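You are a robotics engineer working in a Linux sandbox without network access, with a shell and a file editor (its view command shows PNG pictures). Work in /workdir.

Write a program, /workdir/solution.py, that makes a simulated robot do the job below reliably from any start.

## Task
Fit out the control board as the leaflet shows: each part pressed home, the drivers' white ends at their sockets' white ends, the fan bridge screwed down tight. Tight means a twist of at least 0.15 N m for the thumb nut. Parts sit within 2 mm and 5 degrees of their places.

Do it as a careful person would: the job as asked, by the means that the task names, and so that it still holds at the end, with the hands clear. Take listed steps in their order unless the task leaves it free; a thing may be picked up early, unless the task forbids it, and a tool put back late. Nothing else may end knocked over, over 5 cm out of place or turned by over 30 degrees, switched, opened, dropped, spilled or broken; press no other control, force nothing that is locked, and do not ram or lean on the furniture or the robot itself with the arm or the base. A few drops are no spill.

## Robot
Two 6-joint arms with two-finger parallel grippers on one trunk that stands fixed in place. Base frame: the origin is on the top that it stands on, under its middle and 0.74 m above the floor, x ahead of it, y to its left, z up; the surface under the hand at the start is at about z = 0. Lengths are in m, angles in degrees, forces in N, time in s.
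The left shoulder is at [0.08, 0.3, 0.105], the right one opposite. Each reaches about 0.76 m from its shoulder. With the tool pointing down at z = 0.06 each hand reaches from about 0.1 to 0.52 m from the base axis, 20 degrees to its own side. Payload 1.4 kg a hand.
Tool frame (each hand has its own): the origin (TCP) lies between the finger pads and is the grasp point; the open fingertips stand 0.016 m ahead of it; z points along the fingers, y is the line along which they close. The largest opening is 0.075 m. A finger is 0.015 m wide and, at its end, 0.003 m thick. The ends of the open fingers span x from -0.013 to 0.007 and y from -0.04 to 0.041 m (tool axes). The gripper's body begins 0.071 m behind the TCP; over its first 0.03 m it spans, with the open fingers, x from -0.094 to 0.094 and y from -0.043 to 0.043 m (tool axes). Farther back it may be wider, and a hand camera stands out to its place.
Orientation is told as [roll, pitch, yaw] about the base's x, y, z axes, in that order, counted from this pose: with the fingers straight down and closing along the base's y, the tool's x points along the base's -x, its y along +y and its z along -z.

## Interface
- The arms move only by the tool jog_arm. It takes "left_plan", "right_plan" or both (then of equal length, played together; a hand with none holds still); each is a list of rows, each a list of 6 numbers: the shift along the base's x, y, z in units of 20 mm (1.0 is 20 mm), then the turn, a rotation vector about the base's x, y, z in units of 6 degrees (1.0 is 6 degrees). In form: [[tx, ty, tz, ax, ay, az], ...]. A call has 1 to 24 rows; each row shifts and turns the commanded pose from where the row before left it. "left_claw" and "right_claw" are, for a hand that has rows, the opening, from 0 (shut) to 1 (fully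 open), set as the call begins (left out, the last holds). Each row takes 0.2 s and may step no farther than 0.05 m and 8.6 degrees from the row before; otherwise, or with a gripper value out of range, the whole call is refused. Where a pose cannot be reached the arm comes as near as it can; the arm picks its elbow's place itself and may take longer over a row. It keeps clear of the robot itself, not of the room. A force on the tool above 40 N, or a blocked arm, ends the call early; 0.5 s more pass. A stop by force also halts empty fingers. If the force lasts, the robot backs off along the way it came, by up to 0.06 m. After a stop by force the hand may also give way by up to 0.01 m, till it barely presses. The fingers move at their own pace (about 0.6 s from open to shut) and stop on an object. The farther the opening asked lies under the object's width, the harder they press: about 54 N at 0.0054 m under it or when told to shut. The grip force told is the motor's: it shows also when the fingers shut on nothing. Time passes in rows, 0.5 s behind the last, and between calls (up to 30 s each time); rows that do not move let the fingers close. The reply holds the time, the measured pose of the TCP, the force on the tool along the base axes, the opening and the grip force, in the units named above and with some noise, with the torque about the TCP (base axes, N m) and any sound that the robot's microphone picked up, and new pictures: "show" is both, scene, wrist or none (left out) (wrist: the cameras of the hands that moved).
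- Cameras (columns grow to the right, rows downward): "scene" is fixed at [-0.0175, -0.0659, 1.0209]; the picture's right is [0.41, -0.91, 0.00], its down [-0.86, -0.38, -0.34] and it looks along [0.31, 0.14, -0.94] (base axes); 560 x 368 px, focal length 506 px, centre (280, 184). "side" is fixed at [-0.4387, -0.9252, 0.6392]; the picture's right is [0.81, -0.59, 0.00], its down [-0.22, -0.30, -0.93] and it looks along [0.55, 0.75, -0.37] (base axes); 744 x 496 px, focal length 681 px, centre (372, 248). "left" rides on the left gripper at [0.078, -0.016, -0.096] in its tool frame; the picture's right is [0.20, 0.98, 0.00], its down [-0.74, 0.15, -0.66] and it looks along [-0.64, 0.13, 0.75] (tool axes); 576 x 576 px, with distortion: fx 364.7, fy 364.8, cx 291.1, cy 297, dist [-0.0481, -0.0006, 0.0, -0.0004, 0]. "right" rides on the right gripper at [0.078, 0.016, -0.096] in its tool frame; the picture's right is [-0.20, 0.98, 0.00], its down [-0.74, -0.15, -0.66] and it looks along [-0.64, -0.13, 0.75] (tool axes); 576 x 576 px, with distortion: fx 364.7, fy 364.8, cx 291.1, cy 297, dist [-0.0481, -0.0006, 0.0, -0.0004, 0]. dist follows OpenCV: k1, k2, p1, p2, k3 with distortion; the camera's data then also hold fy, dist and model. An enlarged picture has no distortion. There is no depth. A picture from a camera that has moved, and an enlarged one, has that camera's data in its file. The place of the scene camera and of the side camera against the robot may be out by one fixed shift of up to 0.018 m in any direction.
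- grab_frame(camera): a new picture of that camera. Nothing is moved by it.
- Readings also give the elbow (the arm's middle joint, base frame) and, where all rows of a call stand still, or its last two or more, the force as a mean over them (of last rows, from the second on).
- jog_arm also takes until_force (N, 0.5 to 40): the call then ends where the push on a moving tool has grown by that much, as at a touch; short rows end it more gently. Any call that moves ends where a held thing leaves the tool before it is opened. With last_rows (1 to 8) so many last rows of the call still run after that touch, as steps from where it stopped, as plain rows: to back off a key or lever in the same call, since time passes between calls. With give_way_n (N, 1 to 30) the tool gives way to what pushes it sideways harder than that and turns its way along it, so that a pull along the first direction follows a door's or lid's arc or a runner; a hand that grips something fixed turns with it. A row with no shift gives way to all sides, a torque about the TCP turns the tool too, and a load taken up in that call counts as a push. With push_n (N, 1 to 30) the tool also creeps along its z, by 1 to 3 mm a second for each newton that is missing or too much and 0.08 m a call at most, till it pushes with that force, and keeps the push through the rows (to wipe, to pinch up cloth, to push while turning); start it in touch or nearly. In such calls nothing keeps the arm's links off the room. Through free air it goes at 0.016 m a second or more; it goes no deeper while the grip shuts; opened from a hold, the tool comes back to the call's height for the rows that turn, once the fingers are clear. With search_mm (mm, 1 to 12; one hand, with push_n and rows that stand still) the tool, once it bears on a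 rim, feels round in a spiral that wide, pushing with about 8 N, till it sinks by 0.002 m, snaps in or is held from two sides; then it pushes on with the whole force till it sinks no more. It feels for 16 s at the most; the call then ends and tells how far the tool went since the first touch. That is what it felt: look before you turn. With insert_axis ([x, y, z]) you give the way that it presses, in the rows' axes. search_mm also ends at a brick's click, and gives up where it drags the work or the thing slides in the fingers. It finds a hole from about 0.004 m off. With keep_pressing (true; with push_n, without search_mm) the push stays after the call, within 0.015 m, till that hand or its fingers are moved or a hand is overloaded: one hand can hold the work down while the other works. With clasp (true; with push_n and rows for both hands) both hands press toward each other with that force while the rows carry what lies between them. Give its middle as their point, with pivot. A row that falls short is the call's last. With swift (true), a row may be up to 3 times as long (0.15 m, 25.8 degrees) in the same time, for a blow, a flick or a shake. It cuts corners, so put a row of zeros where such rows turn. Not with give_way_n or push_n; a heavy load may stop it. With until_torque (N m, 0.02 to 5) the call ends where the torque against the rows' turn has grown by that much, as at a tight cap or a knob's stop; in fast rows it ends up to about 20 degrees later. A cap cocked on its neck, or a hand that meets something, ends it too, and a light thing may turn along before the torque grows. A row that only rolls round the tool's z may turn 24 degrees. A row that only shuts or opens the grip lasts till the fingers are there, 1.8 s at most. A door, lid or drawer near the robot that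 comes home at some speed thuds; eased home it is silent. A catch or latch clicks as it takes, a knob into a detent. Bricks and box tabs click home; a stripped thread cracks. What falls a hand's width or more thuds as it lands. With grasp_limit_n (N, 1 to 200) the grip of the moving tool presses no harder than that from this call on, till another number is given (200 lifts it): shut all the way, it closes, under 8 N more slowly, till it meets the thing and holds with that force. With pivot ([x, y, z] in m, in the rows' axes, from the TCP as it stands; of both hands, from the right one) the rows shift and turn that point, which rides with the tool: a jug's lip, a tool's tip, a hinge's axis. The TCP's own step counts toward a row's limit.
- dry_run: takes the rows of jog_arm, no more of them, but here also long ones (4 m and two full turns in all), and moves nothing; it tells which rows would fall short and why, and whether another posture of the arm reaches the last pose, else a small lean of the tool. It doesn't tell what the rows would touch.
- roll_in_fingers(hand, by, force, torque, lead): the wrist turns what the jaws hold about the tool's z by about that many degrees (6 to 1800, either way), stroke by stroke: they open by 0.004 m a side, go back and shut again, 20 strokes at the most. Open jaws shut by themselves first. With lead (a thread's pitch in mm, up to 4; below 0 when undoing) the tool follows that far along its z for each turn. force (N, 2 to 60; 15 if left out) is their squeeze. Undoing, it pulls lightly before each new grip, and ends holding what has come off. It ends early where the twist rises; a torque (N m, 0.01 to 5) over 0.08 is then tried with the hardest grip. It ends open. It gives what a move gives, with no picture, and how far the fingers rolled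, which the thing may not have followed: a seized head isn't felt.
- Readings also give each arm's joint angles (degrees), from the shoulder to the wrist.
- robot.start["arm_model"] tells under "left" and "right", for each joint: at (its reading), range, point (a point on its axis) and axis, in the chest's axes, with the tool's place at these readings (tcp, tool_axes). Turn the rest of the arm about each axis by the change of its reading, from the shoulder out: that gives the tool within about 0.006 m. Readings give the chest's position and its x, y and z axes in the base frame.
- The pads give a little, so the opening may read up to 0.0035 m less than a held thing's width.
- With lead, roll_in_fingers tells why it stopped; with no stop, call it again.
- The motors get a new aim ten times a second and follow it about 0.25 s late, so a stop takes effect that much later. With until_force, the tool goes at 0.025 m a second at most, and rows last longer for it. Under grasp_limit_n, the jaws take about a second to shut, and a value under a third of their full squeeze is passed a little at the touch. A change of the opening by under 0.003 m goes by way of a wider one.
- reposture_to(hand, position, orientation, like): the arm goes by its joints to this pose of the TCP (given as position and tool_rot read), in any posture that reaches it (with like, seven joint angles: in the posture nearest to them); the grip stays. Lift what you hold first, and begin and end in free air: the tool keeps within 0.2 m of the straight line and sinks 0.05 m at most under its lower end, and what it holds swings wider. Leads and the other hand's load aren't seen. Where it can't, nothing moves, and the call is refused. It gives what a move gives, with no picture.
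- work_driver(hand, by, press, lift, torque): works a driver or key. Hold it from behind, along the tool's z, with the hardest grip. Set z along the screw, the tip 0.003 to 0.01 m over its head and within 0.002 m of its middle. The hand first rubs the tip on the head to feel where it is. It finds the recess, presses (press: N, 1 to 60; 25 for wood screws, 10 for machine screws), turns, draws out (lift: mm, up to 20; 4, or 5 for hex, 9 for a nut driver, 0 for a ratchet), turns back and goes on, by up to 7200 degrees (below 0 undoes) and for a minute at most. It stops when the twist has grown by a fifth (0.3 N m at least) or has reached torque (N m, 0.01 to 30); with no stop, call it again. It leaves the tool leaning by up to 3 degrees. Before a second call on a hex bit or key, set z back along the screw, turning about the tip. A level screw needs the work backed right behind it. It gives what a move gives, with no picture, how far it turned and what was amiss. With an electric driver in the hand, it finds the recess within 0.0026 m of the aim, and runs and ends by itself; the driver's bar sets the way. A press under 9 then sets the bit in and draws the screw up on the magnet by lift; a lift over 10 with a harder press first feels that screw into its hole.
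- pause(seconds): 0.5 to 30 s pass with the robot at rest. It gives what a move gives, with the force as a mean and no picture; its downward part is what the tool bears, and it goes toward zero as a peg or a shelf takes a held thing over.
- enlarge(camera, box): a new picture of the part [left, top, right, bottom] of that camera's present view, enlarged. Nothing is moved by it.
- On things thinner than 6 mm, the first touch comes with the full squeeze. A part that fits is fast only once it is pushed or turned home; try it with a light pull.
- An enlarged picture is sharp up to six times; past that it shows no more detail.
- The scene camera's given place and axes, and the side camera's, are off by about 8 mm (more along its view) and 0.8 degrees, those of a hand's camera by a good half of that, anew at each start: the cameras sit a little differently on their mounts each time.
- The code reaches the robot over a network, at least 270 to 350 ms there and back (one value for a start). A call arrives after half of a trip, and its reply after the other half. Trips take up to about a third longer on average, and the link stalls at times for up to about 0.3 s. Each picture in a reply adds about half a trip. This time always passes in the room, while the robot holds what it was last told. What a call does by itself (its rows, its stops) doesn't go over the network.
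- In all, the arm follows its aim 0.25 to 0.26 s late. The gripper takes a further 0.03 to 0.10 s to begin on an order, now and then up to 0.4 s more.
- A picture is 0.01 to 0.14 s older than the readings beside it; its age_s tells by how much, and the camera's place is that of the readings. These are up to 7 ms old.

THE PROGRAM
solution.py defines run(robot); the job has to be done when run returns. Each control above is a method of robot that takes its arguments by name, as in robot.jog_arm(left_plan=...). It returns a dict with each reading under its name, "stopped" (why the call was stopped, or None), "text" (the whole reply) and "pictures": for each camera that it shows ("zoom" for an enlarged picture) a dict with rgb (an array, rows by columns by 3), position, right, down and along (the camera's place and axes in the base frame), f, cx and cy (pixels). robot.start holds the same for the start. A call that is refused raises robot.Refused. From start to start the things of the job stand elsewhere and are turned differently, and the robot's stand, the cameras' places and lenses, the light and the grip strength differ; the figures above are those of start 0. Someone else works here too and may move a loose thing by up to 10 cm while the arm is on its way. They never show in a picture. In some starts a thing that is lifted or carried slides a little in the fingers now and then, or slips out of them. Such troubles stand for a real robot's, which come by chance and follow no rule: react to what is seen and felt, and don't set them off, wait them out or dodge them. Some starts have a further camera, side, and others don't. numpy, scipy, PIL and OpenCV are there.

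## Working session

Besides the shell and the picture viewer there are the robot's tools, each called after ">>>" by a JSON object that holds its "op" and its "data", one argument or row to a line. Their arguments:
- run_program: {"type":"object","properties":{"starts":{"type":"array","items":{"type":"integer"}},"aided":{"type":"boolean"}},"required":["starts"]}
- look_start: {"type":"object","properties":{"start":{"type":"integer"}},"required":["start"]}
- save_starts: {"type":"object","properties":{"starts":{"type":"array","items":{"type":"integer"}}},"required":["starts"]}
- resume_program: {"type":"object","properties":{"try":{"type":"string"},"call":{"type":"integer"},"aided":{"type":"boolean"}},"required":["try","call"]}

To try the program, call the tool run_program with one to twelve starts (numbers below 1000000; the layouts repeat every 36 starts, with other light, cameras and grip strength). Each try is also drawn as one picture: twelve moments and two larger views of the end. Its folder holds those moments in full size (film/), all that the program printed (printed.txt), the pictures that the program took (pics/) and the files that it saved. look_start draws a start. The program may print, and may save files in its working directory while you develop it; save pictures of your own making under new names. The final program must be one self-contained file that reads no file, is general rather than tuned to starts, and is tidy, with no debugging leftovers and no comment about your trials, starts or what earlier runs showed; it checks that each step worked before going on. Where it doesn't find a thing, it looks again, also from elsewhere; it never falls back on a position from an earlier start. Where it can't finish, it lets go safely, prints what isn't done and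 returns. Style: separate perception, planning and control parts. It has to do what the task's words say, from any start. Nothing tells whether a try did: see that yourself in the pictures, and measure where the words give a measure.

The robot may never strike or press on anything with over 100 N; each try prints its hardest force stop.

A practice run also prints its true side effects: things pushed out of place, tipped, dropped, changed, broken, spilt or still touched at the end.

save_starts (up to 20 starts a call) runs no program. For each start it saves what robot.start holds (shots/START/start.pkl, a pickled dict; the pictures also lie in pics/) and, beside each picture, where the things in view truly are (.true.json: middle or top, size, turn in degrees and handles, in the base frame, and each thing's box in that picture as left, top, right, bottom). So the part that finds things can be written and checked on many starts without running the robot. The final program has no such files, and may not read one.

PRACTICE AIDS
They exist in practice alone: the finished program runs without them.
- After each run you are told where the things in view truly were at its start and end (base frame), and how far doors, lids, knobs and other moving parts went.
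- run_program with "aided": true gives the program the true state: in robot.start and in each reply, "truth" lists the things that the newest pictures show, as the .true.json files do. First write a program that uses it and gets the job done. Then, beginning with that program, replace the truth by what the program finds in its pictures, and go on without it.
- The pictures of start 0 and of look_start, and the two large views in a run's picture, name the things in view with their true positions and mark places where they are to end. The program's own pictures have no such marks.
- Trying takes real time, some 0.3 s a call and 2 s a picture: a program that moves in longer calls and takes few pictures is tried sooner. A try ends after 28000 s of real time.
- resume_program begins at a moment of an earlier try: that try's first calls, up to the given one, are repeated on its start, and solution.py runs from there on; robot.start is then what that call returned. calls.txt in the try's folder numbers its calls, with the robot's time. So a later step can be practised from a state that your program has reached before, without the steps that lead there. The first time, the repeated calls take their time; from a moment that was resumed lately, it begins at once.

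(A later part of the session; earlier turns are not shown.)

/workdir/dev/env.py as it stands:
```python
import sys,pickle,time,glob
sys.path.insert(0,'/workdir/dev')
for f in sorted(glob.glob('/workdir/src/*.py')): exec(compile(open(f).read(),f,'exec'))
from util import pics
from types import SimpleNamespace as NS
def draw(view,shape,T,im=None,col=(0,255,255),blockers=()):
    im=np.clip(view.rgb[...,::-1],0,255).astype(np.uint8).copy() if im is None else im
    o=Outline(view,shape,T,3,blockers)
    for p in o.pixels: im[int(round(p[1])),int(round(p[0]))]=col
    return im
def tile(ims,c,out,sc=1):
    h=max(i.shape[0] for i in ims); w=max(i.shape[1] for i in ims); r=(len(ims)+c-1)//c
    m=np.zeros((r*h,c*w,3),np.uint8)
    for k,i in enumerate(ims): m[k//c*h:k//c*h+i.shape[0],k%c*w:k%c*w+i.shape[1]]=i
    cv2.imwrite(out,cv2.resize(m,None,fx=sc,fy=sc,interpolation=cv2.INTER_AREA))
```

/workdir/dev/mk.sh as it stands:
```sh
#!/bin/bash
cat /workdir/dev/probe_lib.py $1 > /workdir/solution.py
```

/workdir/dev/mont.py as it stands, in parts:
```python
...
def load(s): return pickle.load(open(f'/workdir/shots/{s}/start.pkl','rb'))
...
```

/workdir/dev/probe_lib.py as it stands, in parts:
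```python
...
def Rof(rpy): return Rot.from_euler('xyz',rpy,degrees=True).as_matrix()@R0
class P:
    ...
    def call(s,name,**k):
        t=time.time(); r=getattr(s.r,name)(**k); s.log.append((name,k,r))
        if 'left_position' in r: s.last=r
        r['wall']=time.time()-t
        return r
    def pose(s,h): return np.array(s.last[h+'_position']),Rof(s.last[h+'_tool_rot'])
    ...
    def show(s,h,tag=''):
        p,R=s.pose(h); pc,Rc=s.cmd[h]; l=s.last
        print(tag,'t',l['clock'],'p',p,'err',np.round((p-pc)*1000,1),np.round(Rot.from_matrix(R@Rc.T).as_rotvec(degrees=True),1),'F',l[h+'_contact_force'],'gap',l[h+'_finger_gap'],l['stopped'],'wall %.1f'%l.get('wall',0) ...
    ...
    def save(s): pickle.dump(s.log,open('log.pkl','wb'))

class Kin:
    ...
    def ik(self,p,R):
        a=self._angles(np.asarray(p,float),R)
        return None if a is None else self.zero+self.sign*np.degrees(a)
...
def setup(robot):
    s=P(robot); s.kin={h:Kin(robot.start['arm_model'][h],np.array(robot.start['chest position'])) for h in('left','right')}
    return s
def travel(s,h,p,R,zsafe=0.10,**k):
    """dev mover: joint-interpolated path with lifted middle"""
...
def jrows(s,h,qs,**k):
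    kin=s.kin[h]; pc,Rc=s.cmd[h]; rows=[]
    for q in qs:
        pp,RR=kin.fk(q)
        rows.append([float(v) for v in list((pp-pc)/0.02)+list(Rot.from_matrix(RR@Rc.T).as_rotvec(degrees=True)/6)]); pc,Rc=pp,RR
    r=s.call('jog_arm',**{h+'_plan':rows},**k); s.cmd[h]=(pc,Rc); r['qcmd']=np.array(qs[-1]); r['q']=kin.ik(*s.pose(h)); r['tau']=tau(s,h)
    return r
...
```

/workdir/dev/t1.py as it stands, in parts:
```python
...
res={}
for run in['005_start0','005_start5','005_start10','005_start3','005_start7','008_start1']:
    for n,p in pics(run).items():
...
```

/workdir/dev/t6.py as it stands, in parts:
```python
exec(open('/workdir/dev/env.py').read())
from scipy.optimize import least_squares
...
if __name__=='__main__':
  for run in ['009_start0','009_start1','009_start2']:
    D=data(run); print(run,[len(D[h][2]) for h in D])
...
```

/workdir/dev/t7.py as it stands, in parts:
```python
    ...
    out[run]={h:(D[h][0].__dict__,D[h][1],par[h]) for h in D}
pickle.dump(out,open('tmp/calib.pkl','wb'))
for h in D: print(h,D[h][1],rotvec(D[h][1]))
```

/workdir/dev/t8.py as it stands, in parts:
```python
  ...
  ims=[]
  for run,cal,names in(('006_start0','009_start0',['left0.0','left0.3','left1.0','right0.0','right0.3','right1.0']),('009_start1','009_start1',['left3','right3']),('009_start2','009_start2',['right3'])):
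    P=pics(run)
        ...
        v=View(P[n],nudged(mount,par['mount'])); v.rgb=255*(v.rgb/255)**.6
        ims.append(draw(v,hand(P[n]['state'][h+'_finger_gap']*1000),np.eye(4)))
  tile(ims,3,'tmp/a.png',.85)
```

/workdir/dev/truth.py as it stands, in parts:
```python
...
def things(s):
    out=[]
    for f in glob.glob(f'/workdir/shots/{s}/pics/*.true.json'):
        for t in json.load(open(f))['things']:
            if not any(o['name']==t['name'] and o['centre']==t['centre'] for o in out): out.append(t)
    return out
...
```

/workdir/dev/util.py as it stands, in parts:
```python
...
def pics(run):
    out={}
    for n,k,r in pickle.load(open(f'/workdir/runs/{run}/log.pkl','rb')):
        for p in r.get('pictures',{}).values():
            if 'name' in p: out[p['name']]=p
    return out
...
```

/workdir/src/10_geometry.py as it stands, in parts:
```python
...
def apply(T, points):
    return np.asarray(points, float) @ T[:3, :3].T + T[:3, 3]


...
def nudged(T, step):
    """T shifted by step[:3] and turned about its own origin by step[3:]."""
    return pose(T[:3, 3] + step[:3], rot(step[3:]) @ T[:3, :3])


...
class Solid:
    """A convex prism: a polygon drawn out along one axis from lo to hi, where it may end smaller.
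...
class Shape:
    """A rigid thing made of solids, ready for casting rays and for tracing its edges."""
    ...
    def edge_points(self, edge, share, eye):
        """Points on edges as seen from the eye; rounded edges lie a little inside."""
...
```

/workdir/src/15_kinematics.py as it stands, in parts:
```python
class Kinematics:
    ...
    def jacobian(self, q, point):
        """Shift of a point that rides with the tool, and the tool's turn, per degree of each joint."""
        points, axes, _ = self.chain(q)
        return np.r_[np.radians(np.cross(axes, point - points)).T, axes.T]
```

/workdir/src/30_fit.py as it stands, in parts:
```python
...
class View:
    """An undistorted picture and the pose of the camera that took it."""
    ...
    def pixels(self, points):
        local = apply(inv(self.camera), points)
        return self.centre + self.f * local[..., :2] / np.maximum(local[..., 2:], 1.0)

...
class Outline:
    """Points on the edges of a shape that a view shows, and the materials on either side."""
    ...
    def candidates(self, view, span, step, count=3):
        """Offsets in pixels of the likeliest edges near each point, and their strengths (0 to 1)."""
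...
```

View /workdir/tmp/a.png

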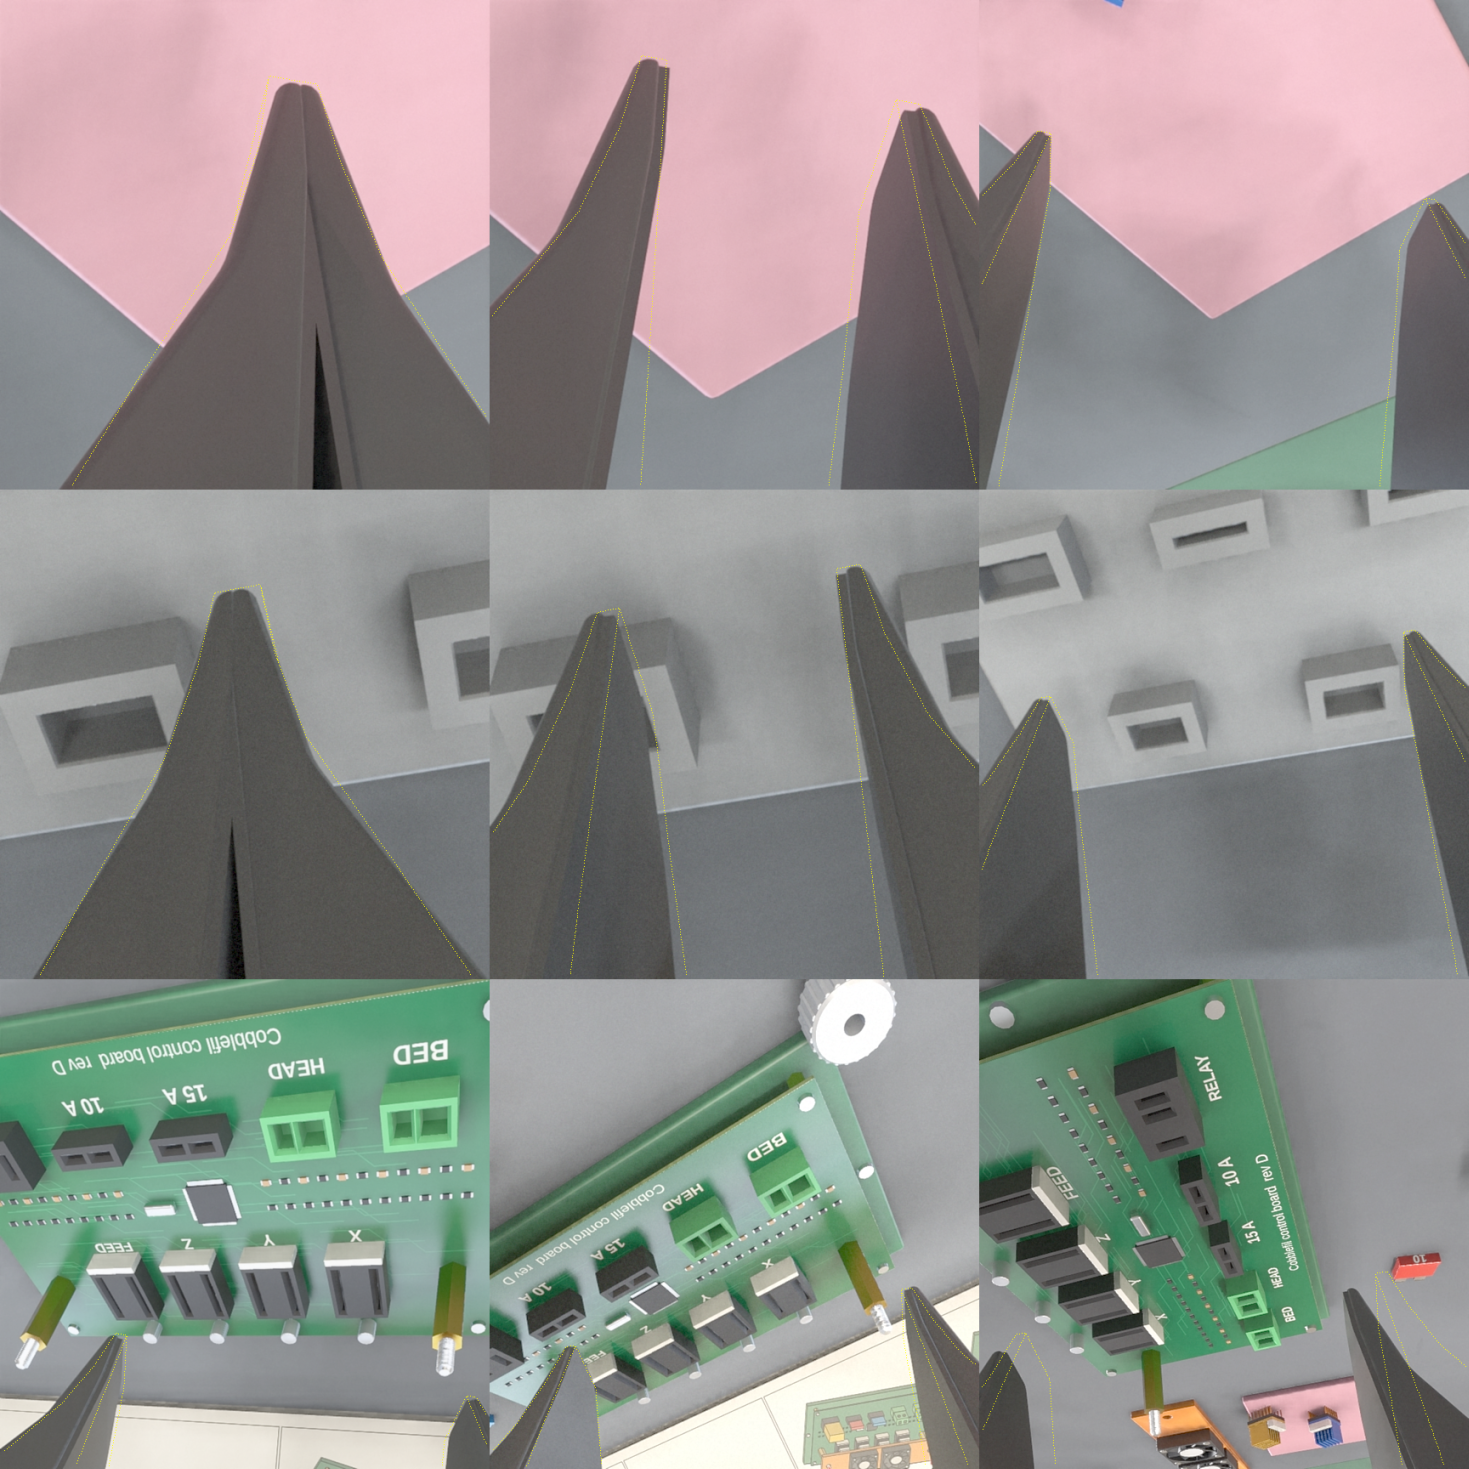

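```bash
cd /workdir; cat > dev/t9.py <<'E'
exec(open('/workdir/dev/env.py').read())
np.set_printoptions(precision=2,suppress=True,linewidth=190)
C=pickle.load(open('tmp/calib.pkl','rb'))
# sections: z, back, front, inner, thickness
F0=np.array([(16,-7,5,0,1.8),(14.5,-9,5.5,0,2.5),(3,-18,6,0,3.8),(-8,-28,6.5,.6,6),(-27,-45,7,2,12),(-50,-80,7,3,19)],float)
def hand(gap,F):
    S=[]
    for sg in(-1,1):
        sec=lambda z,b,f,i,t:[(b,sg*(gap/2+i)),(f,sg*(gap/2+i)),(f,sg*(gap/2+t)),(b,sg*(gap/2+t))]
        S+=[Solid(sec(*a),2,a[0],b[0],'black',ending=sec(*b)) for a,b in zip(F[:-1],F[1:])]
    return Shape(S)
items=[];groups={}
for run,cal,sel in(('006_start0','009_start0',lambda n:n[:4] in('left','righ') or n[:2]=='d_'),('009_start0','009_start0',lambda n:n[0] in 'lr' and int(n[-1])%3==0),('009_start1','009_start1',lambda n:n[0] in 'lr' and int(n[-1])%2==0),('009_start2','009_start2',lambda n:n[0]=='l' and int(n[-1])%3==0),('008_start1','009_start1',lambda n:n[:5] in('stand','bridg'))):
    for n,p in pics(run).items():
        if not sel(n): continue
        h=p['cam']; _,mount,par=C[cal][h]
        g=groups.setdefault((cal,h),len(groups))
        items.append((View(p,nudged(mount,par['mount'])),p['state'][h+'_finger_gap']*1000,g,run+n))
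F=F0.copy(); G=np.zeros((len(groups),6)); sig=np.array([[.01,1,1,.01,1],[1,1,1,.01,1],[3,2,1,.3,1],[3,2,1,1,2],[.01,4,2,2,3],[.01,8,2,2,5]]).ravel(); n=F.size
for rng in(12,9,6,4,3,3):
    D=[];cache={}
    for v,gap,g,_ in items:
        key=round(gap)
        if key not in cache: cache[key]=[hand(gap,F)]+[hand(gap,F+.01*e.reshape(F.shape)) for e in np.eye(n)]
        sh=cache[key]; T=nudged(np.eye(4),G[g]); o=Outline(v,sh[0],T,4)
        if len(o)<10: continue
        off,st=o.candidates(v,rng,1); st=st*(o.materials[0]!=o.materials[1])[:,None]; eye=apply(inv(T),v.camera[:3,3])
        Jp=np.array([np.sum((v.pixels(apply(T,a.edge_points(o.edge,o.share,eye)))-o.pixels)*o.normals,1)/0.01 for a in sh[1:]]).T
        D.append((off,st,np.c_[Jp,o.jacobian(v,T)],np.r_[0:n,n+6*g:n+6*g+6]))
    x=np.zeros(n+G.size); pr=np.r_[sig,np.tile([.3,.3,.3,.2,.2,.2],len(G))]**-2.
    for width in np.maximum(rng*np.array([.6,.45,.35,.25,.2]),.6):
        H=np.diag(pr); b=pr*np.r_[(F0-F).ravel(),-G.ravel()]
        for off,st,A,idx in D:
            m=off-(A@x[idx])[:,None]; w=st*np.exp(-.5*(m/width)**2); tot=w.sum(1); t=(w*off).sum(1)/(tot+1e-9); w=tot/(tot+.25)/(10*width)**2
            H[np.ix_(idx,idx)]+=A.T@(A*w[:,None]); b[idx]+=A.T@(w*t)
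        x=np.linalg.solve(H,b)
    F+=x[:n].reshape(F.shape); G+=x[n:].reshape(-1,6)
print(F);print(groups);print(G)
ims=[]
for v,gap,g,nm in items:
    if nm[-3:] in('0.0','0.3','1.0') or nm[-3:] in('0_2','2_0','2_2'):
        v.rgb=255*(v.rgb/255)**.6; ims.append(draw(v,hand(gap,F),nudged(np.eye(4),G[g])))
tile(ims,3,'tmp/a.png',.8)
E
time python dev/t9.py
```

```text
[[ 16.    -6.09   4.54   0.01   1.8 ]
 [ 14.49  -6.32   6.21   0.     2.65]
 [  3.15 -16.92   5.71   0.1    5.06]
 [-10.69 -28.8    5.76   0.75   7.44]
 [-27.   -44.11   7.39   1.78  12.19]
 [-50.   -80.     7.34   3.17  21.76]]
{('009_start0', 'left'): 0, ('009_start0', 'right'): 1, ('009_start1', 'right'): 2, ('009_start1', 'left'): 3, ('009_start2', 'left'): 4}
[[ 0.23  0.26 -0.67  0.01 -0.02  0.06]
 [ 0.09 -0.31 -0.54  0.01  0.01  0.01]
 [-0.06  0.46  0.07  0.03 -0.01 -0.11]
 [-0.04 -0.29 -0.66 -0.09  0.04 -0.05]
 [ 0.06  0.06 -0.16 -0.08  0.   -0.  ]]
real	0m15.369s
user	0m13.811s
sys	0m1.491s
```

View /workdir/tmp/a.png

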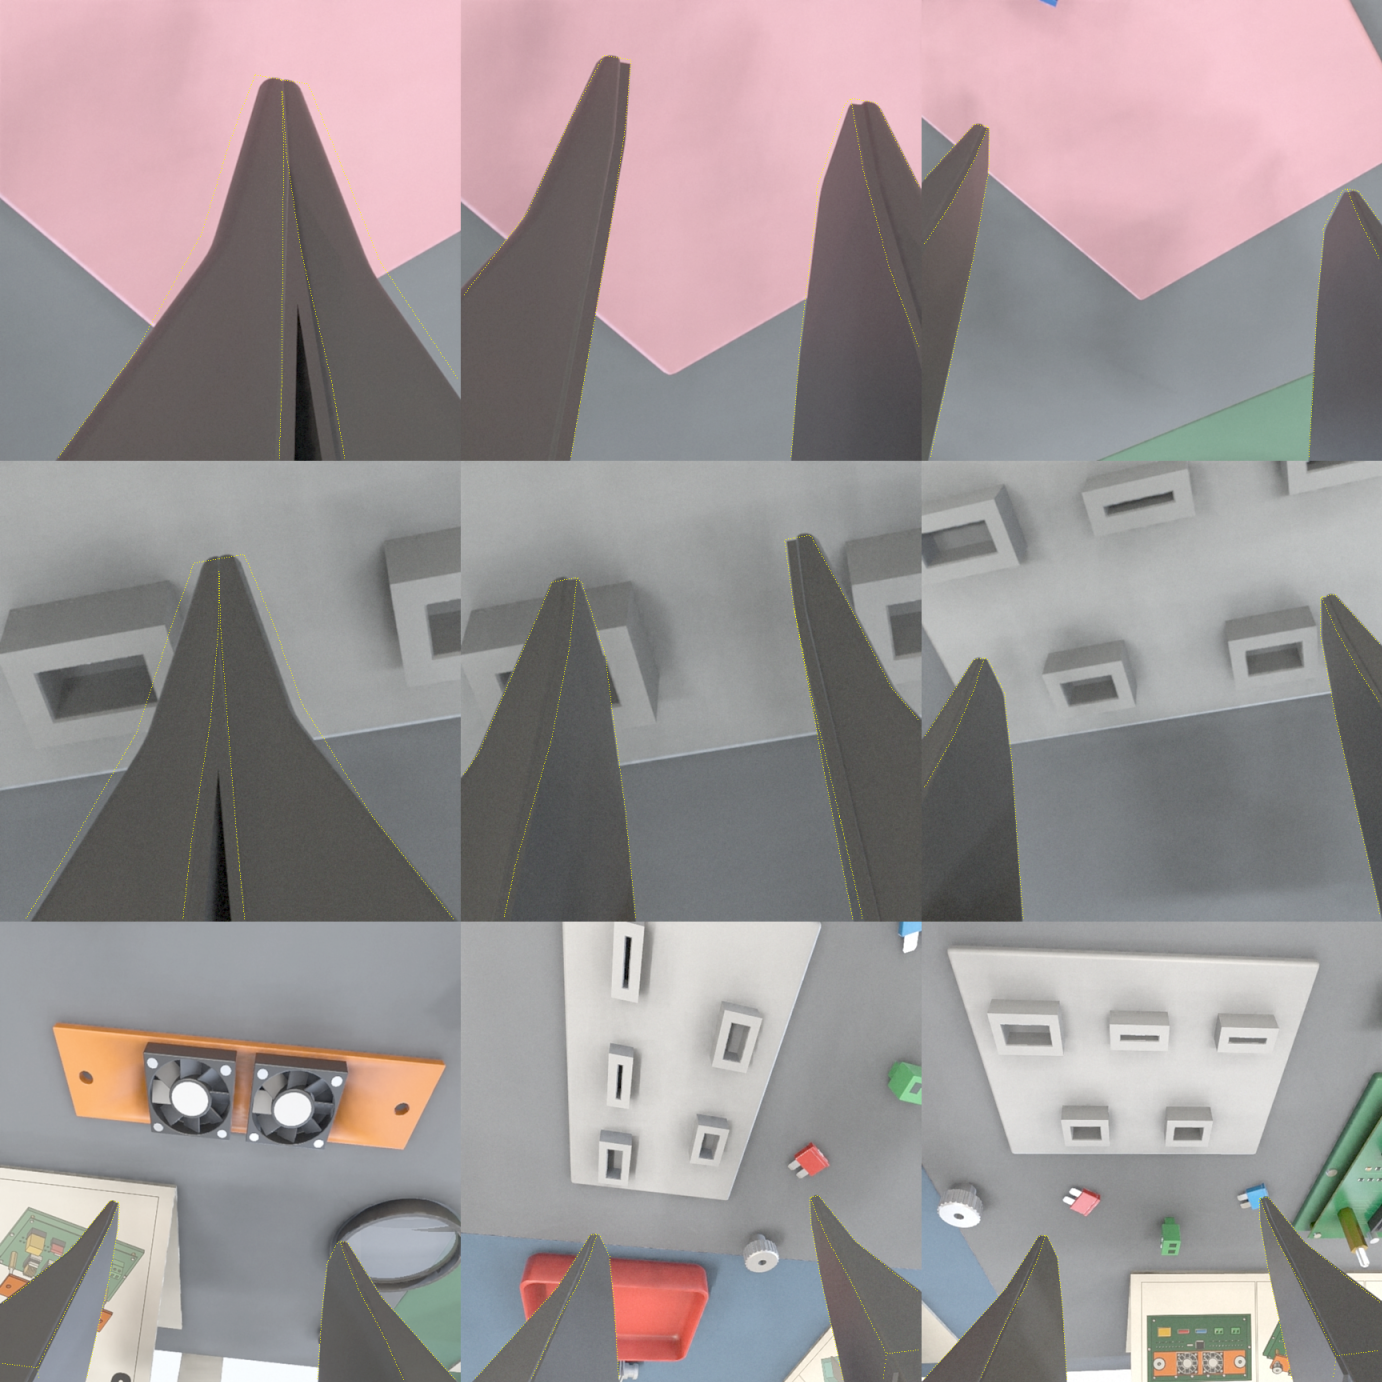

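```bash
cd /workdir; cat dev/p4.py; python - <<'E'
import pickle,numpy as np
np.set_printoptions(precision=3,suppress=True,linewidth=170)
for run in('007_start1','007_start19'):
    L=pickle.load(open(f'/workdir/runs/{run}/log.pkl','rb'))
    R=[r for n,k,r in L if 'qcmd' in r]
    e=np.array([r['qcmd']-r['q'] for r in R]); t=np.array([r['tau'] for r in R])
    print(run,len(R))
    for j in range(6):
        A=np.c_[e[:,j],np.ones(len(e))]; c=np.linalg.lstsq(A,t[:,j],rcond=None)[0]
        print(j,'Kp Nm/rad %.1f'%(c[0]*57.3),'off %.3f'%c[1],'res %.3f'%np.std(t[:,j]-A@c),'range',e[:,j].min().round(2),e[:,j].max().round(2))
E
python dev/plotj.py 2>/dev/null; cat dev/plotj.py
```

```text
def run(robot):
    np.set_printoptions(precision=2,suppress=True,linewidth=160,sign=' ')
    s=setup(robot); h='left'; kin=s.kin[h]
    travel(s,h,[0.35,0.03,0.08],R0)
    q0=kin.ik([0.35,0.03,0.08],R0); sg=np.array([1,1,-1,1,1,1.])
    def go(tag,qs):
        r=jrows(s,h,qs); r['tag']=tag; print(tag,r['q']-q0,'err',r['q']-r['qcmd'],'tau',r['tau'])
    go('pre',[q0-3*sg]); 
    for a in list(np.arange(-2.8,0.01,0.2)): go('step%.1f'%a,[q0+a*sg])
    for a in list(np.arange(-0.2,-3.01,-0.2)): go('step%.1f'%a,[q0+a*sg])
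    for n in(1,3,6):
      for rep in range(3):
        go('back',[q0-(3+rep*.3)*sg]); go(f'ramp{n}',[q0-(3+rep*.3)*sg*(1-(i+1)/n) for i in range(n)])
    for rep in range(4):
        A=np.array([1,2,1.5,1.5,1.5,1.5])*sg
        go('dith',[q0+A*a for a in [1,-.9,.8,-.7,.6,-.5,.4,-.3,0,0]])
    s.save()
007_start1 53
0 Kp Nm/rad -0.3 off 0.029 res 0.245 range -0.56 0.48
1 Kp Nm/rad 35.0 off 0.277 res 0.425 range -1.36 1.23
2 Kp Nm/rad -100.7 off -0.155 res 1.224 range -1.25 0.82
3 Kp Nm/rad 133.1 off -0.221 res 0.976 range -0.56 0.77
4 Kp Nm/rad 8.5 off 0.029 res 0.096 range -0.91 0.63
5 Kp Nm/rad -25.7 off 0.028 res 0.090 range -0.59 0.67
007_start19 53
0 Kp Nm/rad -2.2 off 0.059 res 0.198 range -0.43 0.51
1 Kp Nm/rad 36.6 off 0.423 res 0.461 range -1.44 1.03
2 Kp Nm/rad -126.7 off 0.693 res 1.107 range -0.75 1.07
3 Kp Nm/rad 126.0 off 0.548 res 1.013 range -0.83 0.38
4 Kp Nm/rad 9.4 off 0.003 res 0.095 range -0.69 0.77
5 Kp Nm/rad -26.5 off -0.018 res 0.107 range -0.64 0.69
import pickle,sys,numpy as np,cv2
im=np.full((1200,1500,3),255,np.uint8)
for k,d in enumerate(sys.argv[1:]):
    L=[e[2] for e in pickle.load(open(d+'/log.pkl','rb')) if 'tag' in e[2]]
    err=np.array([r['q']-r['qcmd'] for r in L]); tau=np.array([r['tau'] for r in L])
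    for j in range(6):
        A=np.c_[err[:,j],np.ones(len(L))]; c=np.linalg.lstsq(A,tau[:,j],rcond=None)[0]
        print(d,j,'kp %.1f offset deg %.2f resid deg %.2f'%(c[0]*57.3,-c[1]/c[0],np.std(A@c-tau[:,j])/c[0]))
        y0=100+200*j
        for v in(-1,-.5,0,.5,1): cv2.line(im,(0,int(y0-v*80)),(1500,int(y0-v*80)),(200,200,200) if v else (0,0,0))
        pts=np.array([(20+i*26,y0-err[i,j]*80) for i in range(len(L))],np.int32)
        cv2.polylines(im,[pts],False,[(255,0,0),(0,0,255)][k])
        for p in pts: cv2.circle(im,tuple(map(int,p)),3,[(255,0,0),(0,0,255)][k],-1)
    for i,r in enumerate(L): cv2.putText(im,r['tag'][:1]+r['tag'][4:],(10+i*26,12+12*(i%2)),0,.35,(0,0,0))
cv2.imwrite('tmp/a.png',im)
```

```bash
cd /workdir; cat > dev/p7.py <<'E'
def run(robot):
    np.set_printoptions(precision=2,suppress=True,linewidth=160,sign=' ')
    s=setup(robot); h='left'; kin=s.kin[h]; rng=np.random.default_rng(int(robot.start['right_position'][2]*1e4))
    X=np.array([0.36,0.05,0.09]); R=Rof([0,0,0])
    travel(s,h,X,R); q0=kin.ik(X,R)
    D=np.array([.3,1.1,.7,.4,.5,.5]); C=np.array([0,.2,0,0,0,0])
    def go(tag,qs,**k):
        qb=kin.ik(*s.pose(h)); r=jrows(s,h,qs,**k); r['tag']=tag; r['before']=qb; return r
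    for i in range(14):
        e=rng.choice([-1,1],6)*rng.uniform(1.5,3,6)*D
        go('rand',[q0+e]*3)
    for n in(1,2,3):
      for i in range(8):
        q=kin.ik(*s.pose(h)); step=rng.uniform(.1,.6,6)*np.where(abs(q-q0)>.5,np.sign(q0-q),rng.choice([-1,1],6))
        r=go('pulse%d'%n,[q+step+np.sign(step)*D-C]*n+[q+step-C]); r['step']=step
        print(n,step,r['q']-q-step)
    # contact tests on bare table
    X=np.array([0.2,-0.0,0.05]); travel(s,h,X,R,left_claw=0.)
    s.show(h,'above')
    def mark(tag,r): print(tag,[l for l in r['text'].split('\n') if not l.startswith(('left_','right_','chest','clock'))]); s.show(h,tag)
    def lift(tag):
        a=np.array(s.last[h+'_position']); r=s.call('jog_arm',left_plan=[[0,0,1,0,0,0]]*2+[[0.]*6]*2); print('   lifted by',(np.array(r[h+'_position'])-a)*1000,r[h+'_tool_rot'])
        r=s.call('reposture_to',hand=h,position=list(X),orientation=[0,0,0],like=r[h+'_joint angles']); s.cmd[h]=(X,R); mark('repost',r)
    r=s.call('jog_arm',left_plan=[[0,0,-.25,0,0,0]]*16,until_force=10); mark('until10',r); lift('')
    r=s.call('jog_arm',left_plan=[[0,0,-.25,0,0,0]]*14+[[0.]*6]*3); mark('plain70',r); lift('')
    r=s.call('jog_arm',left_plan=[[0,0,-.5,0,0,0]]*3); mark('near',r)
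    r=s.call('jog_arm',left_plan=[[0.]*6]*12,push_n=15); mark('push15',r)
    r=s.call('jog_arm',left_plan=[[0.]*6]*3); mark('still',r); lift('')
    r=s.call('roll_in_fingers',hand=h,by=200,force=15,torque=.25,lead=.8); mark('roll',r); lift('')
    s.save()
E
dev/mk.sh dev/p7.py
python - <<'E'
import pickle,numpy as np
L=pickle.load(open('/workdir/runs/009_start0/log.pkl','rb'))
import sys; sys.path.insert(0,'/workdir/dev')
from probe_lib import *
o=[]
for n,k,r in L[1:60]:
    if n=='enlarge':
        p=r['pictures']['zoom']; st=p['state']; h=p['cam']; R=Rof(st[h+'_tool_rot'])
        o.append(R.T@(p['position']-st[h+'_position'])*1000)
print(np.std(o,0),np.mean(o,0))
E
python - <<'E'
import sys; sys.path.insert(0,'/workdir/dev')
from truth import things
for s in range(36):
    if all(abs(t['centre'][0]-.2)>.06 or abs(t['centre'][1])>.07 for t in things(s)): print(s,end=' ')
E
```

```text
[0.36473151 0.62258461 0.2338762 ] [ 78.38168506  16.11047905 -96.58050396]
0 4 
```

>>> {"op": "run_program", "data": {
  "starts": [0,4]
}}

```text
start 0: the program ran to its end; ended at 88 s after 54 calls; force stops 0; side effects: none; picture: runs/010_start0/film.png
truly, at the start (base frame, m): fan bridge middle [0.453, 0.127, 0.008], turned 101.0 degrees; stepper driver middle [0.291, 0.238, 0.017], turned 28.0 degrees; stepper driver middle [0.267, 0.121, 0.012], turned -52.0 degrees; stepper driver middle [0.182, 0.246, 0.012], turned 24.0 degrees; stepper driver middle [0.338, 0.126, 0.012], turned -175.0 degrees; terminal plug middle [0.501, -0.259, 0.012], turned 7.0 degrees; terminal plug middle [0.445, -0.151, 0.012], turned -171.0 degrees; blade fuse middle [0.474, -0.299, 0.002], turned -112.0 degrees; blade fuse middle [0.459, -0.068, 0.002], turned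 24.0 degrees; plug-in relay middle [0.376, -0.153, 0.017], turned -44.0 degrees; thumb nut middle [0.123, -0.168, 0.011], turned 16.0 degrees; thumb nut middle [0.465, -0.009, 0.011], turned 38.0 degrees; parts stand middle [0.29, -0.23, 0.008], turned -90.0 degrees; antistatic pad middle [0.286, 0.222, 0.003], turned -87.0 degrees; magnifying glass middle [0.57, 0.33, 0.009], turned 176.0 degrees; turntable platter middle [0.408, 0.465, 0.018], turned 20.0 degrees
truly, at the end (base frame, m): fan bridge middle [0.453, 0.127, 0.008], turned 101.0 degrees; stepper driver middle [0.291, 0.238, 0.017], turned 28.0 degrees; stepper driver middle [0.267, 0.121, 0.012], turned -52.0 degrees; stepper driver middle [0.182, 0.246, 0.012], turned 24.0 degrees; stepper driver middle [0.338, 0.126, 0.012], turned -175.0 degrees; terminal plug middle [0.501, -0.259, 0.012], turned 7.0 degrees; terminal plug middle [0.445, -0.151, 0.012], turned -171.0 degrees; blade fuse middle [0.474, -0.299, 0.002], turned -112.0 degrees; blade fuse middle [0.459, -0.068, 0.002], turned 24.0 degrees; plug-in relay middle [0.376, -0.153, 0.017], turned -44.0 degrees; thumb nut middle [0.123, -0.168, 0.011], turned 16.0 degrees; thumb nut middle [0.465, -0.009, 0.011], turned 38.0 degrees; parts stand middle [0.29, -0.23, 0.008], turned -90.0 degrees; scrap tray middle [0.275, -0.42, 0.014], turned -90.0 degrees; antistatic pad middle [0.286, 0.222, 0.003], turned -87.0 degrees; new hotend middle [0.268, -0.527, 0.011], turned -96.0 degrees
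0.24 -0.1  -0.1   0.01]
3 [-0.49  0.51 -0.32  0.48  0.11  0.49] [ 0.2   0.12 -0.46  0.19  0.24  0.01]
3 [ 0.6  -0.33 -0.3  -0.57 -0.28 -0.4 ] [-0.07 -0.23 -0.37  0.08 -0.06 -0.06]
above t 60.8 p [ 0.2  -0.    0.06] err [ 0.4 -1.3  6. ] [-0.9 -0.3 -0.1] F [0.4, -0.1, 1.5] gap 0.0 None wall 2.3
until10 ["left joints allow a turn about the tool's z of: [180.0, -60.0]", "stopped in row 11 (left hand): the force on the tool changed by as much as was asked; the commanded pose now lies on the row's line, as far along as the tool got"]
until10 t 63.8 p [ 0.2   0.    0.02] err [ -0.2   0.6 -29.9] [-0.2  0.2  0. ] F [-0.7, 0.7, 1.5] gap 0.0 stopped in row 11 (left hand): the force on the tool changed by as much as was asked; the commanded pose now lies on the row's line, as far along as the tool got wall 2.1
   lifted by [-1.   1.9 33. ] [0.5, 0.4, 0.0]
repost []
repost t 66.5 p [ 0.2  -0.    0.05] err [ 0.4 -0.3  2.3] [-0.2  0.1 -0.1] F [0.3, -1.6, 1.8] gap 0.0 None wall 0.7
plain70 ["left joints allow a turn about the tool's z of: [190.0, -60.0]"]
plain70 t 70.8 p [ 0.2  -0.    0.02] err [  0.6  -1.7 -32.5] [-1.8  0.  -0.1] F [2.3, -0.8, 20.8] gap 0.0 None wall 2.8
   lifted by [-2.   5.5  4. ] [-0.4, 0.6, -0.1]
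repost []
repost t 73.5 p [ 0.2   0.    0.04] err [-1.4  2.3 -6.7] [ 0.7  1.2 -0.2] F [0.1, 0.8, -3.7] gap 0.0 None wall 0.8
near ["left joints allow a turn about the tool's z of: [190.0, -60.0]"]
near t 75.0 p [ 0.2  -0.    0.03] err [  0.3  -0.9 -24. ] [-0.8  0.3 -0.1] F [-1.2, 2.7, 1.3] gap 0.0 None wall 0.9
push15 ["left joints allow a turn about the tool's z of: [190.0, -60.0]"]
push15 t 78.2 p [ 0.2  -0.    0.02] err [  0.   -0.9 -31.8] [-1.   0.4 -0.2] F [2.3, -2.9, 15.9] gap 0.0 None wall 2.1
still ["left joints allow a turn about the tool's z of: [190.0, -60.0]"]
still t 79.7 p [ 0.2  -0.    0.02] err [  0.   -0.9 -31.8] [-1.   0.4 -0.2] F [2.7, -3.2, 15.6] gap 0.0 None wall 1.4
   lifted by [-2.8  5.4  8.9] [0.6, 1.2, -0.2]
repost []
repost t 82.4 p [ 0.2   0.    0.04] err [-0.9  1.9 -6.3] [ 0.4  1.1 -0.2] F [1.1, -0.2, -2.8] gap 0.0 None wall 0.7
roll ['fingers rolled: 0.0', 'strokes: 0', 'stopped: the jaws are shut, and hold nothing']
roll t 84.8 p [ 0.2   0.    0.04] err [-0.9  1.6 -6.3] [ 0.4  1.  -0.2] F [0.7, 0.4, -2.0] gap 0.0 the jaws are shut, and hold nothing wall 1.4
   lifted by [ 0.  -0.1 39.1] [0.6, 1.2, -0.2]
repost []
repost t 87.6 p [ 0.2  -0.    0.06] err [ 1.2 -2.4  6.7] [-1.   0.1 -0.2] F [0.9, 0.7, 3.4] gap 0.0 None wall 0.8

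start 4: the program crashed; ended at 22 s after 15 calls; force stops 0; side effects: none; picture: runs/010_start4/film.png
truly, at the start (base frame, m): fan bridge middle [0.455, 0.178, 0.008], turned -85.0 degrees; stepper driver middle [0.328, 0.307, 0.017], turned 65.0 degrees; stepper driver middle [0.083, 0.116, 0.012], turned 82.0 degrees; stepper driver middle [0.109, 0.158, 0.012], turned -40.0 degrees; stepper driver middle [0.285, 0.132, 0.012], turned -139.0 degrees; terminal plug middle [0.103, -0.058, 0.012], turned -161.0 degrees; terminal plug middle [0.371, -0.204, 0.012], turned -120.0 degrees; blade fuse middle [0.216, -0.087, 0.002], turned -69.0 degrees; blade fuse middle [0.426, -0.159, 0.002], turned 50.0 degrees; plug-in relay middle [0.479, -0.093, 0.017], turned 153.0 degrees; thumb nut middle [0.163, -0.182, 0.011], turned 71.0 degrees; thumb nut middle [0.447, -0.333, 0.011], turned -173.0 degrees; antistatic pad middle [0.318, 0.252, 0.003], turned -90.0 degrees; parts stand middle [0.29, -0.23, 0.008], turned -90.0 degrees; magnifying glass middle [0.57, 0.33, 0.009], turned 176.0 degrees; turntable platter middle [0.408, 0.465, 0.018], turned 20.0 degrees
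truly, at the end (base frame, m): fan bridge middle [0.455, 0.178, 0.008], turned -85.0 degrees; stepper driver middle [0.328, 0.307, 0.017], turned 65.0 degrees; stepper driver middle [0.083, 0.116, 0.012], turned 82.0 degrees; stepper driver middle [0.109, 0.158, 0.012], turned -40.0 degrees; stepper driver middle [0.285, 0.132, 0.012], turned -139.0 degrees; terminal plug middle [0.103, -0.058, 0.012], turned -161.0 degrees; terminal plug middle [0.371, -0.204, 0.012], turned -120.0 degrees; blade fuse middle [0.216, -0.087, 0.002], turned -69.0 degrees; blade fuse middle [0.426, -0.159, 0.002], turned 50.0 degrees; plug-in relay middle [0.479, -0.093, 0.017], turned 153.0 degrees; thumb nut middle [0.163, -0.182, 0.011], turned 71.0 degrees; thumb nut middle [0.447, -0.333, 0.011], turned -173.0 degrees; parts stand middle [0.29, -0.23, 0.008], turned -90.0 degrees; scrap tray middle [0.275, -0.42, 0.014], turned -90.0 degrees; antistatic pad middle [0.318, 0.252, 0.003], turned -90.0 degrees; leaflet middle [0.615, 0.045, 0.133], turned -88.0 degrees
Traceback (most recent call last):
  File "solution.py", line 140, in run
    go('rand',[q0+e]*3)
    ~~^^^^^^^^^^^^^^^^^
  File "solution.py", line 137, in go
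    qb=kin.ik(*s.pose(h)); r=jrows(s,h,qs,**k); r['tag']=tag; r['before']=qb; return r
                             ~~~~~^^^^^^^^^^^^
  File "solution.py", line 121, in jrows
    r=s.call('jog_arm',**{h+'_plan':rows},**k); s.cmd[h]=(pc,Rc); r['qcmd']=np.array(qs[-1]); r['q']=kin.ik(*s.pose(h)); r['tau']=tau(s,h)
  File "solution.py", line 10, in call
    t=time.time(); r=getattr(s.r,name)(**k); s.log.append((name,k,r))
                     ~~~~~~~~~~~~~~~~~^^^^^
Refused: row 1 steps farther than a row can; nothing moved
```

```bash
cd /workdir; cat runs/010_start0/printed.txt | cut -c1-330; tail -32 runs/010_start4/printed.txt | cut -c1-330
```

```text
1 [-0.52 -0.36  0.43  0.6  -0.22 -0.19] [ 0.22  0.34 -0.37 -0.32 -0.01 -0.12]
1 [-0.24 -0.41  0.28 -0.47 -0.2  -0.16] [ 0.14  0.04  0.09 -0.09  0.12 -0.04]
1 [ 0.13 -0.52  0.11  0.3  -0.47 -0.4 ] [ 0.04  0.48 -0.12  0.02  0.16  0.07]
1 [-0.45 -0.3   0.27 -0.16 -0.54  0.13] [ 0.24 -0.02  0.32 -0.2   0.24  0.06]
1 [ 0.57 -0.5   0.41 -0.52 -0.41 -0.39] [-0.12  0.21  0.03  0.06  0.14  0.14]
1 [-0.18 -0.54 -0.15  0.57  0.24 -0.54] [ 0.07  0.13  0.05 -0.31 -0.07  0.14]
1 [-0.17 -0.43  0.36  0.43  0.56  0.36] [ 0.13  0.13 -0.03  0.01  0.08  0.1 ]
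1 [ 0.53  0.31  0.19 -0.59 -0.3  -0.44] [-0.23 -0.24 -0.12  0.27  0.06  0.04]
2 [-0.18 -0.34  0.33 -0.53 -0.46  0.46] [-0.02 -0.14  0.27  0.1   0.06  0.04]
2 [-0.31  0.22 -0.52  0.25  0.5   0.49] [-0.01  0.03 -0.14 -0.    0.12 -0.1 ]
2 [-0.21 -0.51 -0.49 -0.4  -0.39 -0.12] [ 0.12 -0.3   0.25 -0.    0.1   0.01]
2 [-0.11  0.57 -0.3  -0.17  0.14  0.49] [-0.04 -0.42  0.26 -0.1  -0.    0.15]
2 [ 0.18  0.42  0.28  0.32 -0.24 -0.43] [-0.02 -0.07  0.01  0.21  0.11  0.  ]
2 [ 0.36  0.14  0.36  0.14 -0.34 -0.4 ] [-0.05  0.08 -0.01  0.19  0.04 -0.18]
2 [-0.5   0.16  0.59 -0.53 -0.33  0.51] [ 0.13  0.09  0.3  -0.    0.13  0.12]
2 [-0.35  0.6  -0.17 -0.41  0.44 -0.45] [ 0.09 -0.05 -0.08  0.06  0.35 -0.1 ]
3 [-0.26 -0.6  -0.5   0.48 -0.49  0.35] [ 0.11 -0.09  0.12  0.    0.17  0.3 ]
3 [-0.19  0.4  -0.51  0.29  0.54 -0.47] [ 0.06 -0.11  0.14 -0.16  0.05 -0.15]
3 [-0.25 -0.2   0.39  0.44 -0.44  0.23] [ 0.16 -0.08  0.21 -0.08  0.18 -0.03]
3 [ 0.5  -0.43 -0.22  0.27 -0.56 -0.42] [-0.16 -0.07 -0.21 -0.12  0.01 -0.13]
3 [ 0.49  0.41  0.52  0.31 -0.18  0.43] [-0.05  0.27  0.15  0.24 -0.1  -0.01]
3 [ 0.57  0.23 -0.37 -0.38 -0.2  -0.41] [-0.28 -0.21  0.24 -0.1  -0.1   0.01]
3 [-0.49  0.51 -0.32  0.48  0.11  0.49] [ 0.2   0.12 -0.46  0.19  0.24  0.01]
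3 [ 0.6  -0.33 -0.3  -0.57 -0.28 -0.4 ] [-0.07 -0.23 -0.37  0.08 -0.06 -0.06]
above t 60.8 p [ 0.2  -0.    0.06] err [ 0.4 -1.3  6. ] [-0.9 -0.3 -0.1] F [0.4, -0.1, 1.5] gap 0.0 None wall 2.3
until10 ["left joints allow a turn about the tool's z of: [180.0, -60.0]", "stopped in row 11 (left hand): the force on the tool changed by as much as was asked; the commanded pose now lies on the row's line, as far along as the tool got"]
until10 t 63.8 p [ 0.2   0.    0.02] err [ -0.2   0.6 -29.9] [-0.2  0.2  0. ] F [-0.7, 0.7, 1.5] gap 0.0 stopped in row 11 (left hand): the force on the tool changed by as much as was asked; the commanded pose now lies on the row's line, as far along as the tool got wall 2.1
   lifted by [-1.   1.9 33. ] [0.5, 0.4, 0.0]
repost []
repost t 66.5 p [ 0.2  -0.    0.05] err [ 0.4 -0.3  2.3] [-0.2  0.1 -0.1] F [0.3, -1.6, 1.8] gap 0.0 None wall 0.7
plain70 ["left joints allow a turn about the tool's z of: [190.0, -60.0]"]
plain70 t 70.8 p [ 0.2  -0.    0.02] err [  0.6  -1.7 -32.5] [-1.8  0.  -0.1] F [2.3, -0.8, 20.8] gap 0.0 None wall 2.8
   lifted by [-2.   5.5  4. ] [-0.4, 0.6, -0.1]
repost []
repost t 73.5 p [ 0.2   0.    0.04] err [-1.4  2.3 -6.7] [ 0.7  1.2 -0.2] F [0.1, 0.8, -3.7] gap 0.0 None wall 0.8
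near ["left joints allow a turn about the tool's z of: [190.0, -60.0]"]
near t 75.0 p [ 0.2  -0.    0.03] err [  0.3  -0.9 -24. ] [-0.8  0.3 -0.1] F [-1.2, 2.7, 1.3] gap 0.0 None wall 0.9
push15 ["left joints allow a turn about the tool's z of: [190.0, -60.0]"]
push15 t 78.2 p [ 0.2  -0.    0.02] err [  0.   -0.9 -31.8] [-1.   0.4 -0.2] F [2.3, -2.9, 15.9] gap 0.0 None wall 2.1
still ["left joints allow a turn about the tool's z of: [190.0, -60.0]"]
still t 79.7 p [ 0.2  -0.    0.02] err [  0.   -0.9 -31.8] [-1.   0.4 -0.2] F [2.7, -3.2, 15.6] gap 0.0 None wall 1.4
   lifted by [-2.8  5.4  8.9] [0.6, 1.2, -0.2]
repost []
repost t 82.4 p [ 0.2   0.    0.04] err [-0.9  1.9 -6.3] [ 0.4  1.1 -0.2] F [1.1, -0.2, -2.8] gap 0.0 None wall 0.7
roll ['fingers rolled: 0.0', 'strokes: 0', 'stopped: the jaws are shut, and hold nothing']
roll t 84.8 p [ 0.2   0.    0.04] err [-0.9  1.6 -6.3] [ 0.4  1.  -0.2] F [0.7, 0.4, -2.0] gap 0.0 the jaws are shut, and hold nothing wall 1.4
   lifted by [ 0.  -0.1 39.1] [0.6, 1.2, -0.2]
repost []
repost t 87.6 p [ 0.2  -0.    0.06] err [ 1.2 -2.4  6.7] [-1.   0.1 -0.2] F [0.9, 0.7, 3.4] gap 0.0 None wall 0.8
Traceback (most recent call last):
  File "solution.py", line 140, in run
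    go('rand',[q0+e]*3)
    ~~^^^^^^^^^^^^^^^^^
  File "solution.py", line 137, in go
    qb=kin.ik(*s.pose(h)); r=jrows(s,h,qs,**k); r['tag']=tag; r['before']=qb; return r
                             ~~~~~^^^^^^^^^^^^
  File "solution.py", line 121, in jrows
    r=s.call('jog_arm',**{h+'_plan':rows},**k); s.cmd[h]=(pc,Rc); r['qcmd']=np.array(qs[-1]); r['q']=kin.ik(*s.pose(h)); r['tau']=tau(s,h)
  File "solution.py", line 10, in call
    t=time.time(); r=getattr(s.r,name)(**k); s.log.append((name,k,r))
                     ~~~~~~~~~~~~~~~~~^^^^^
Refused: row 1 steps farther than a row can; nothing moved
```

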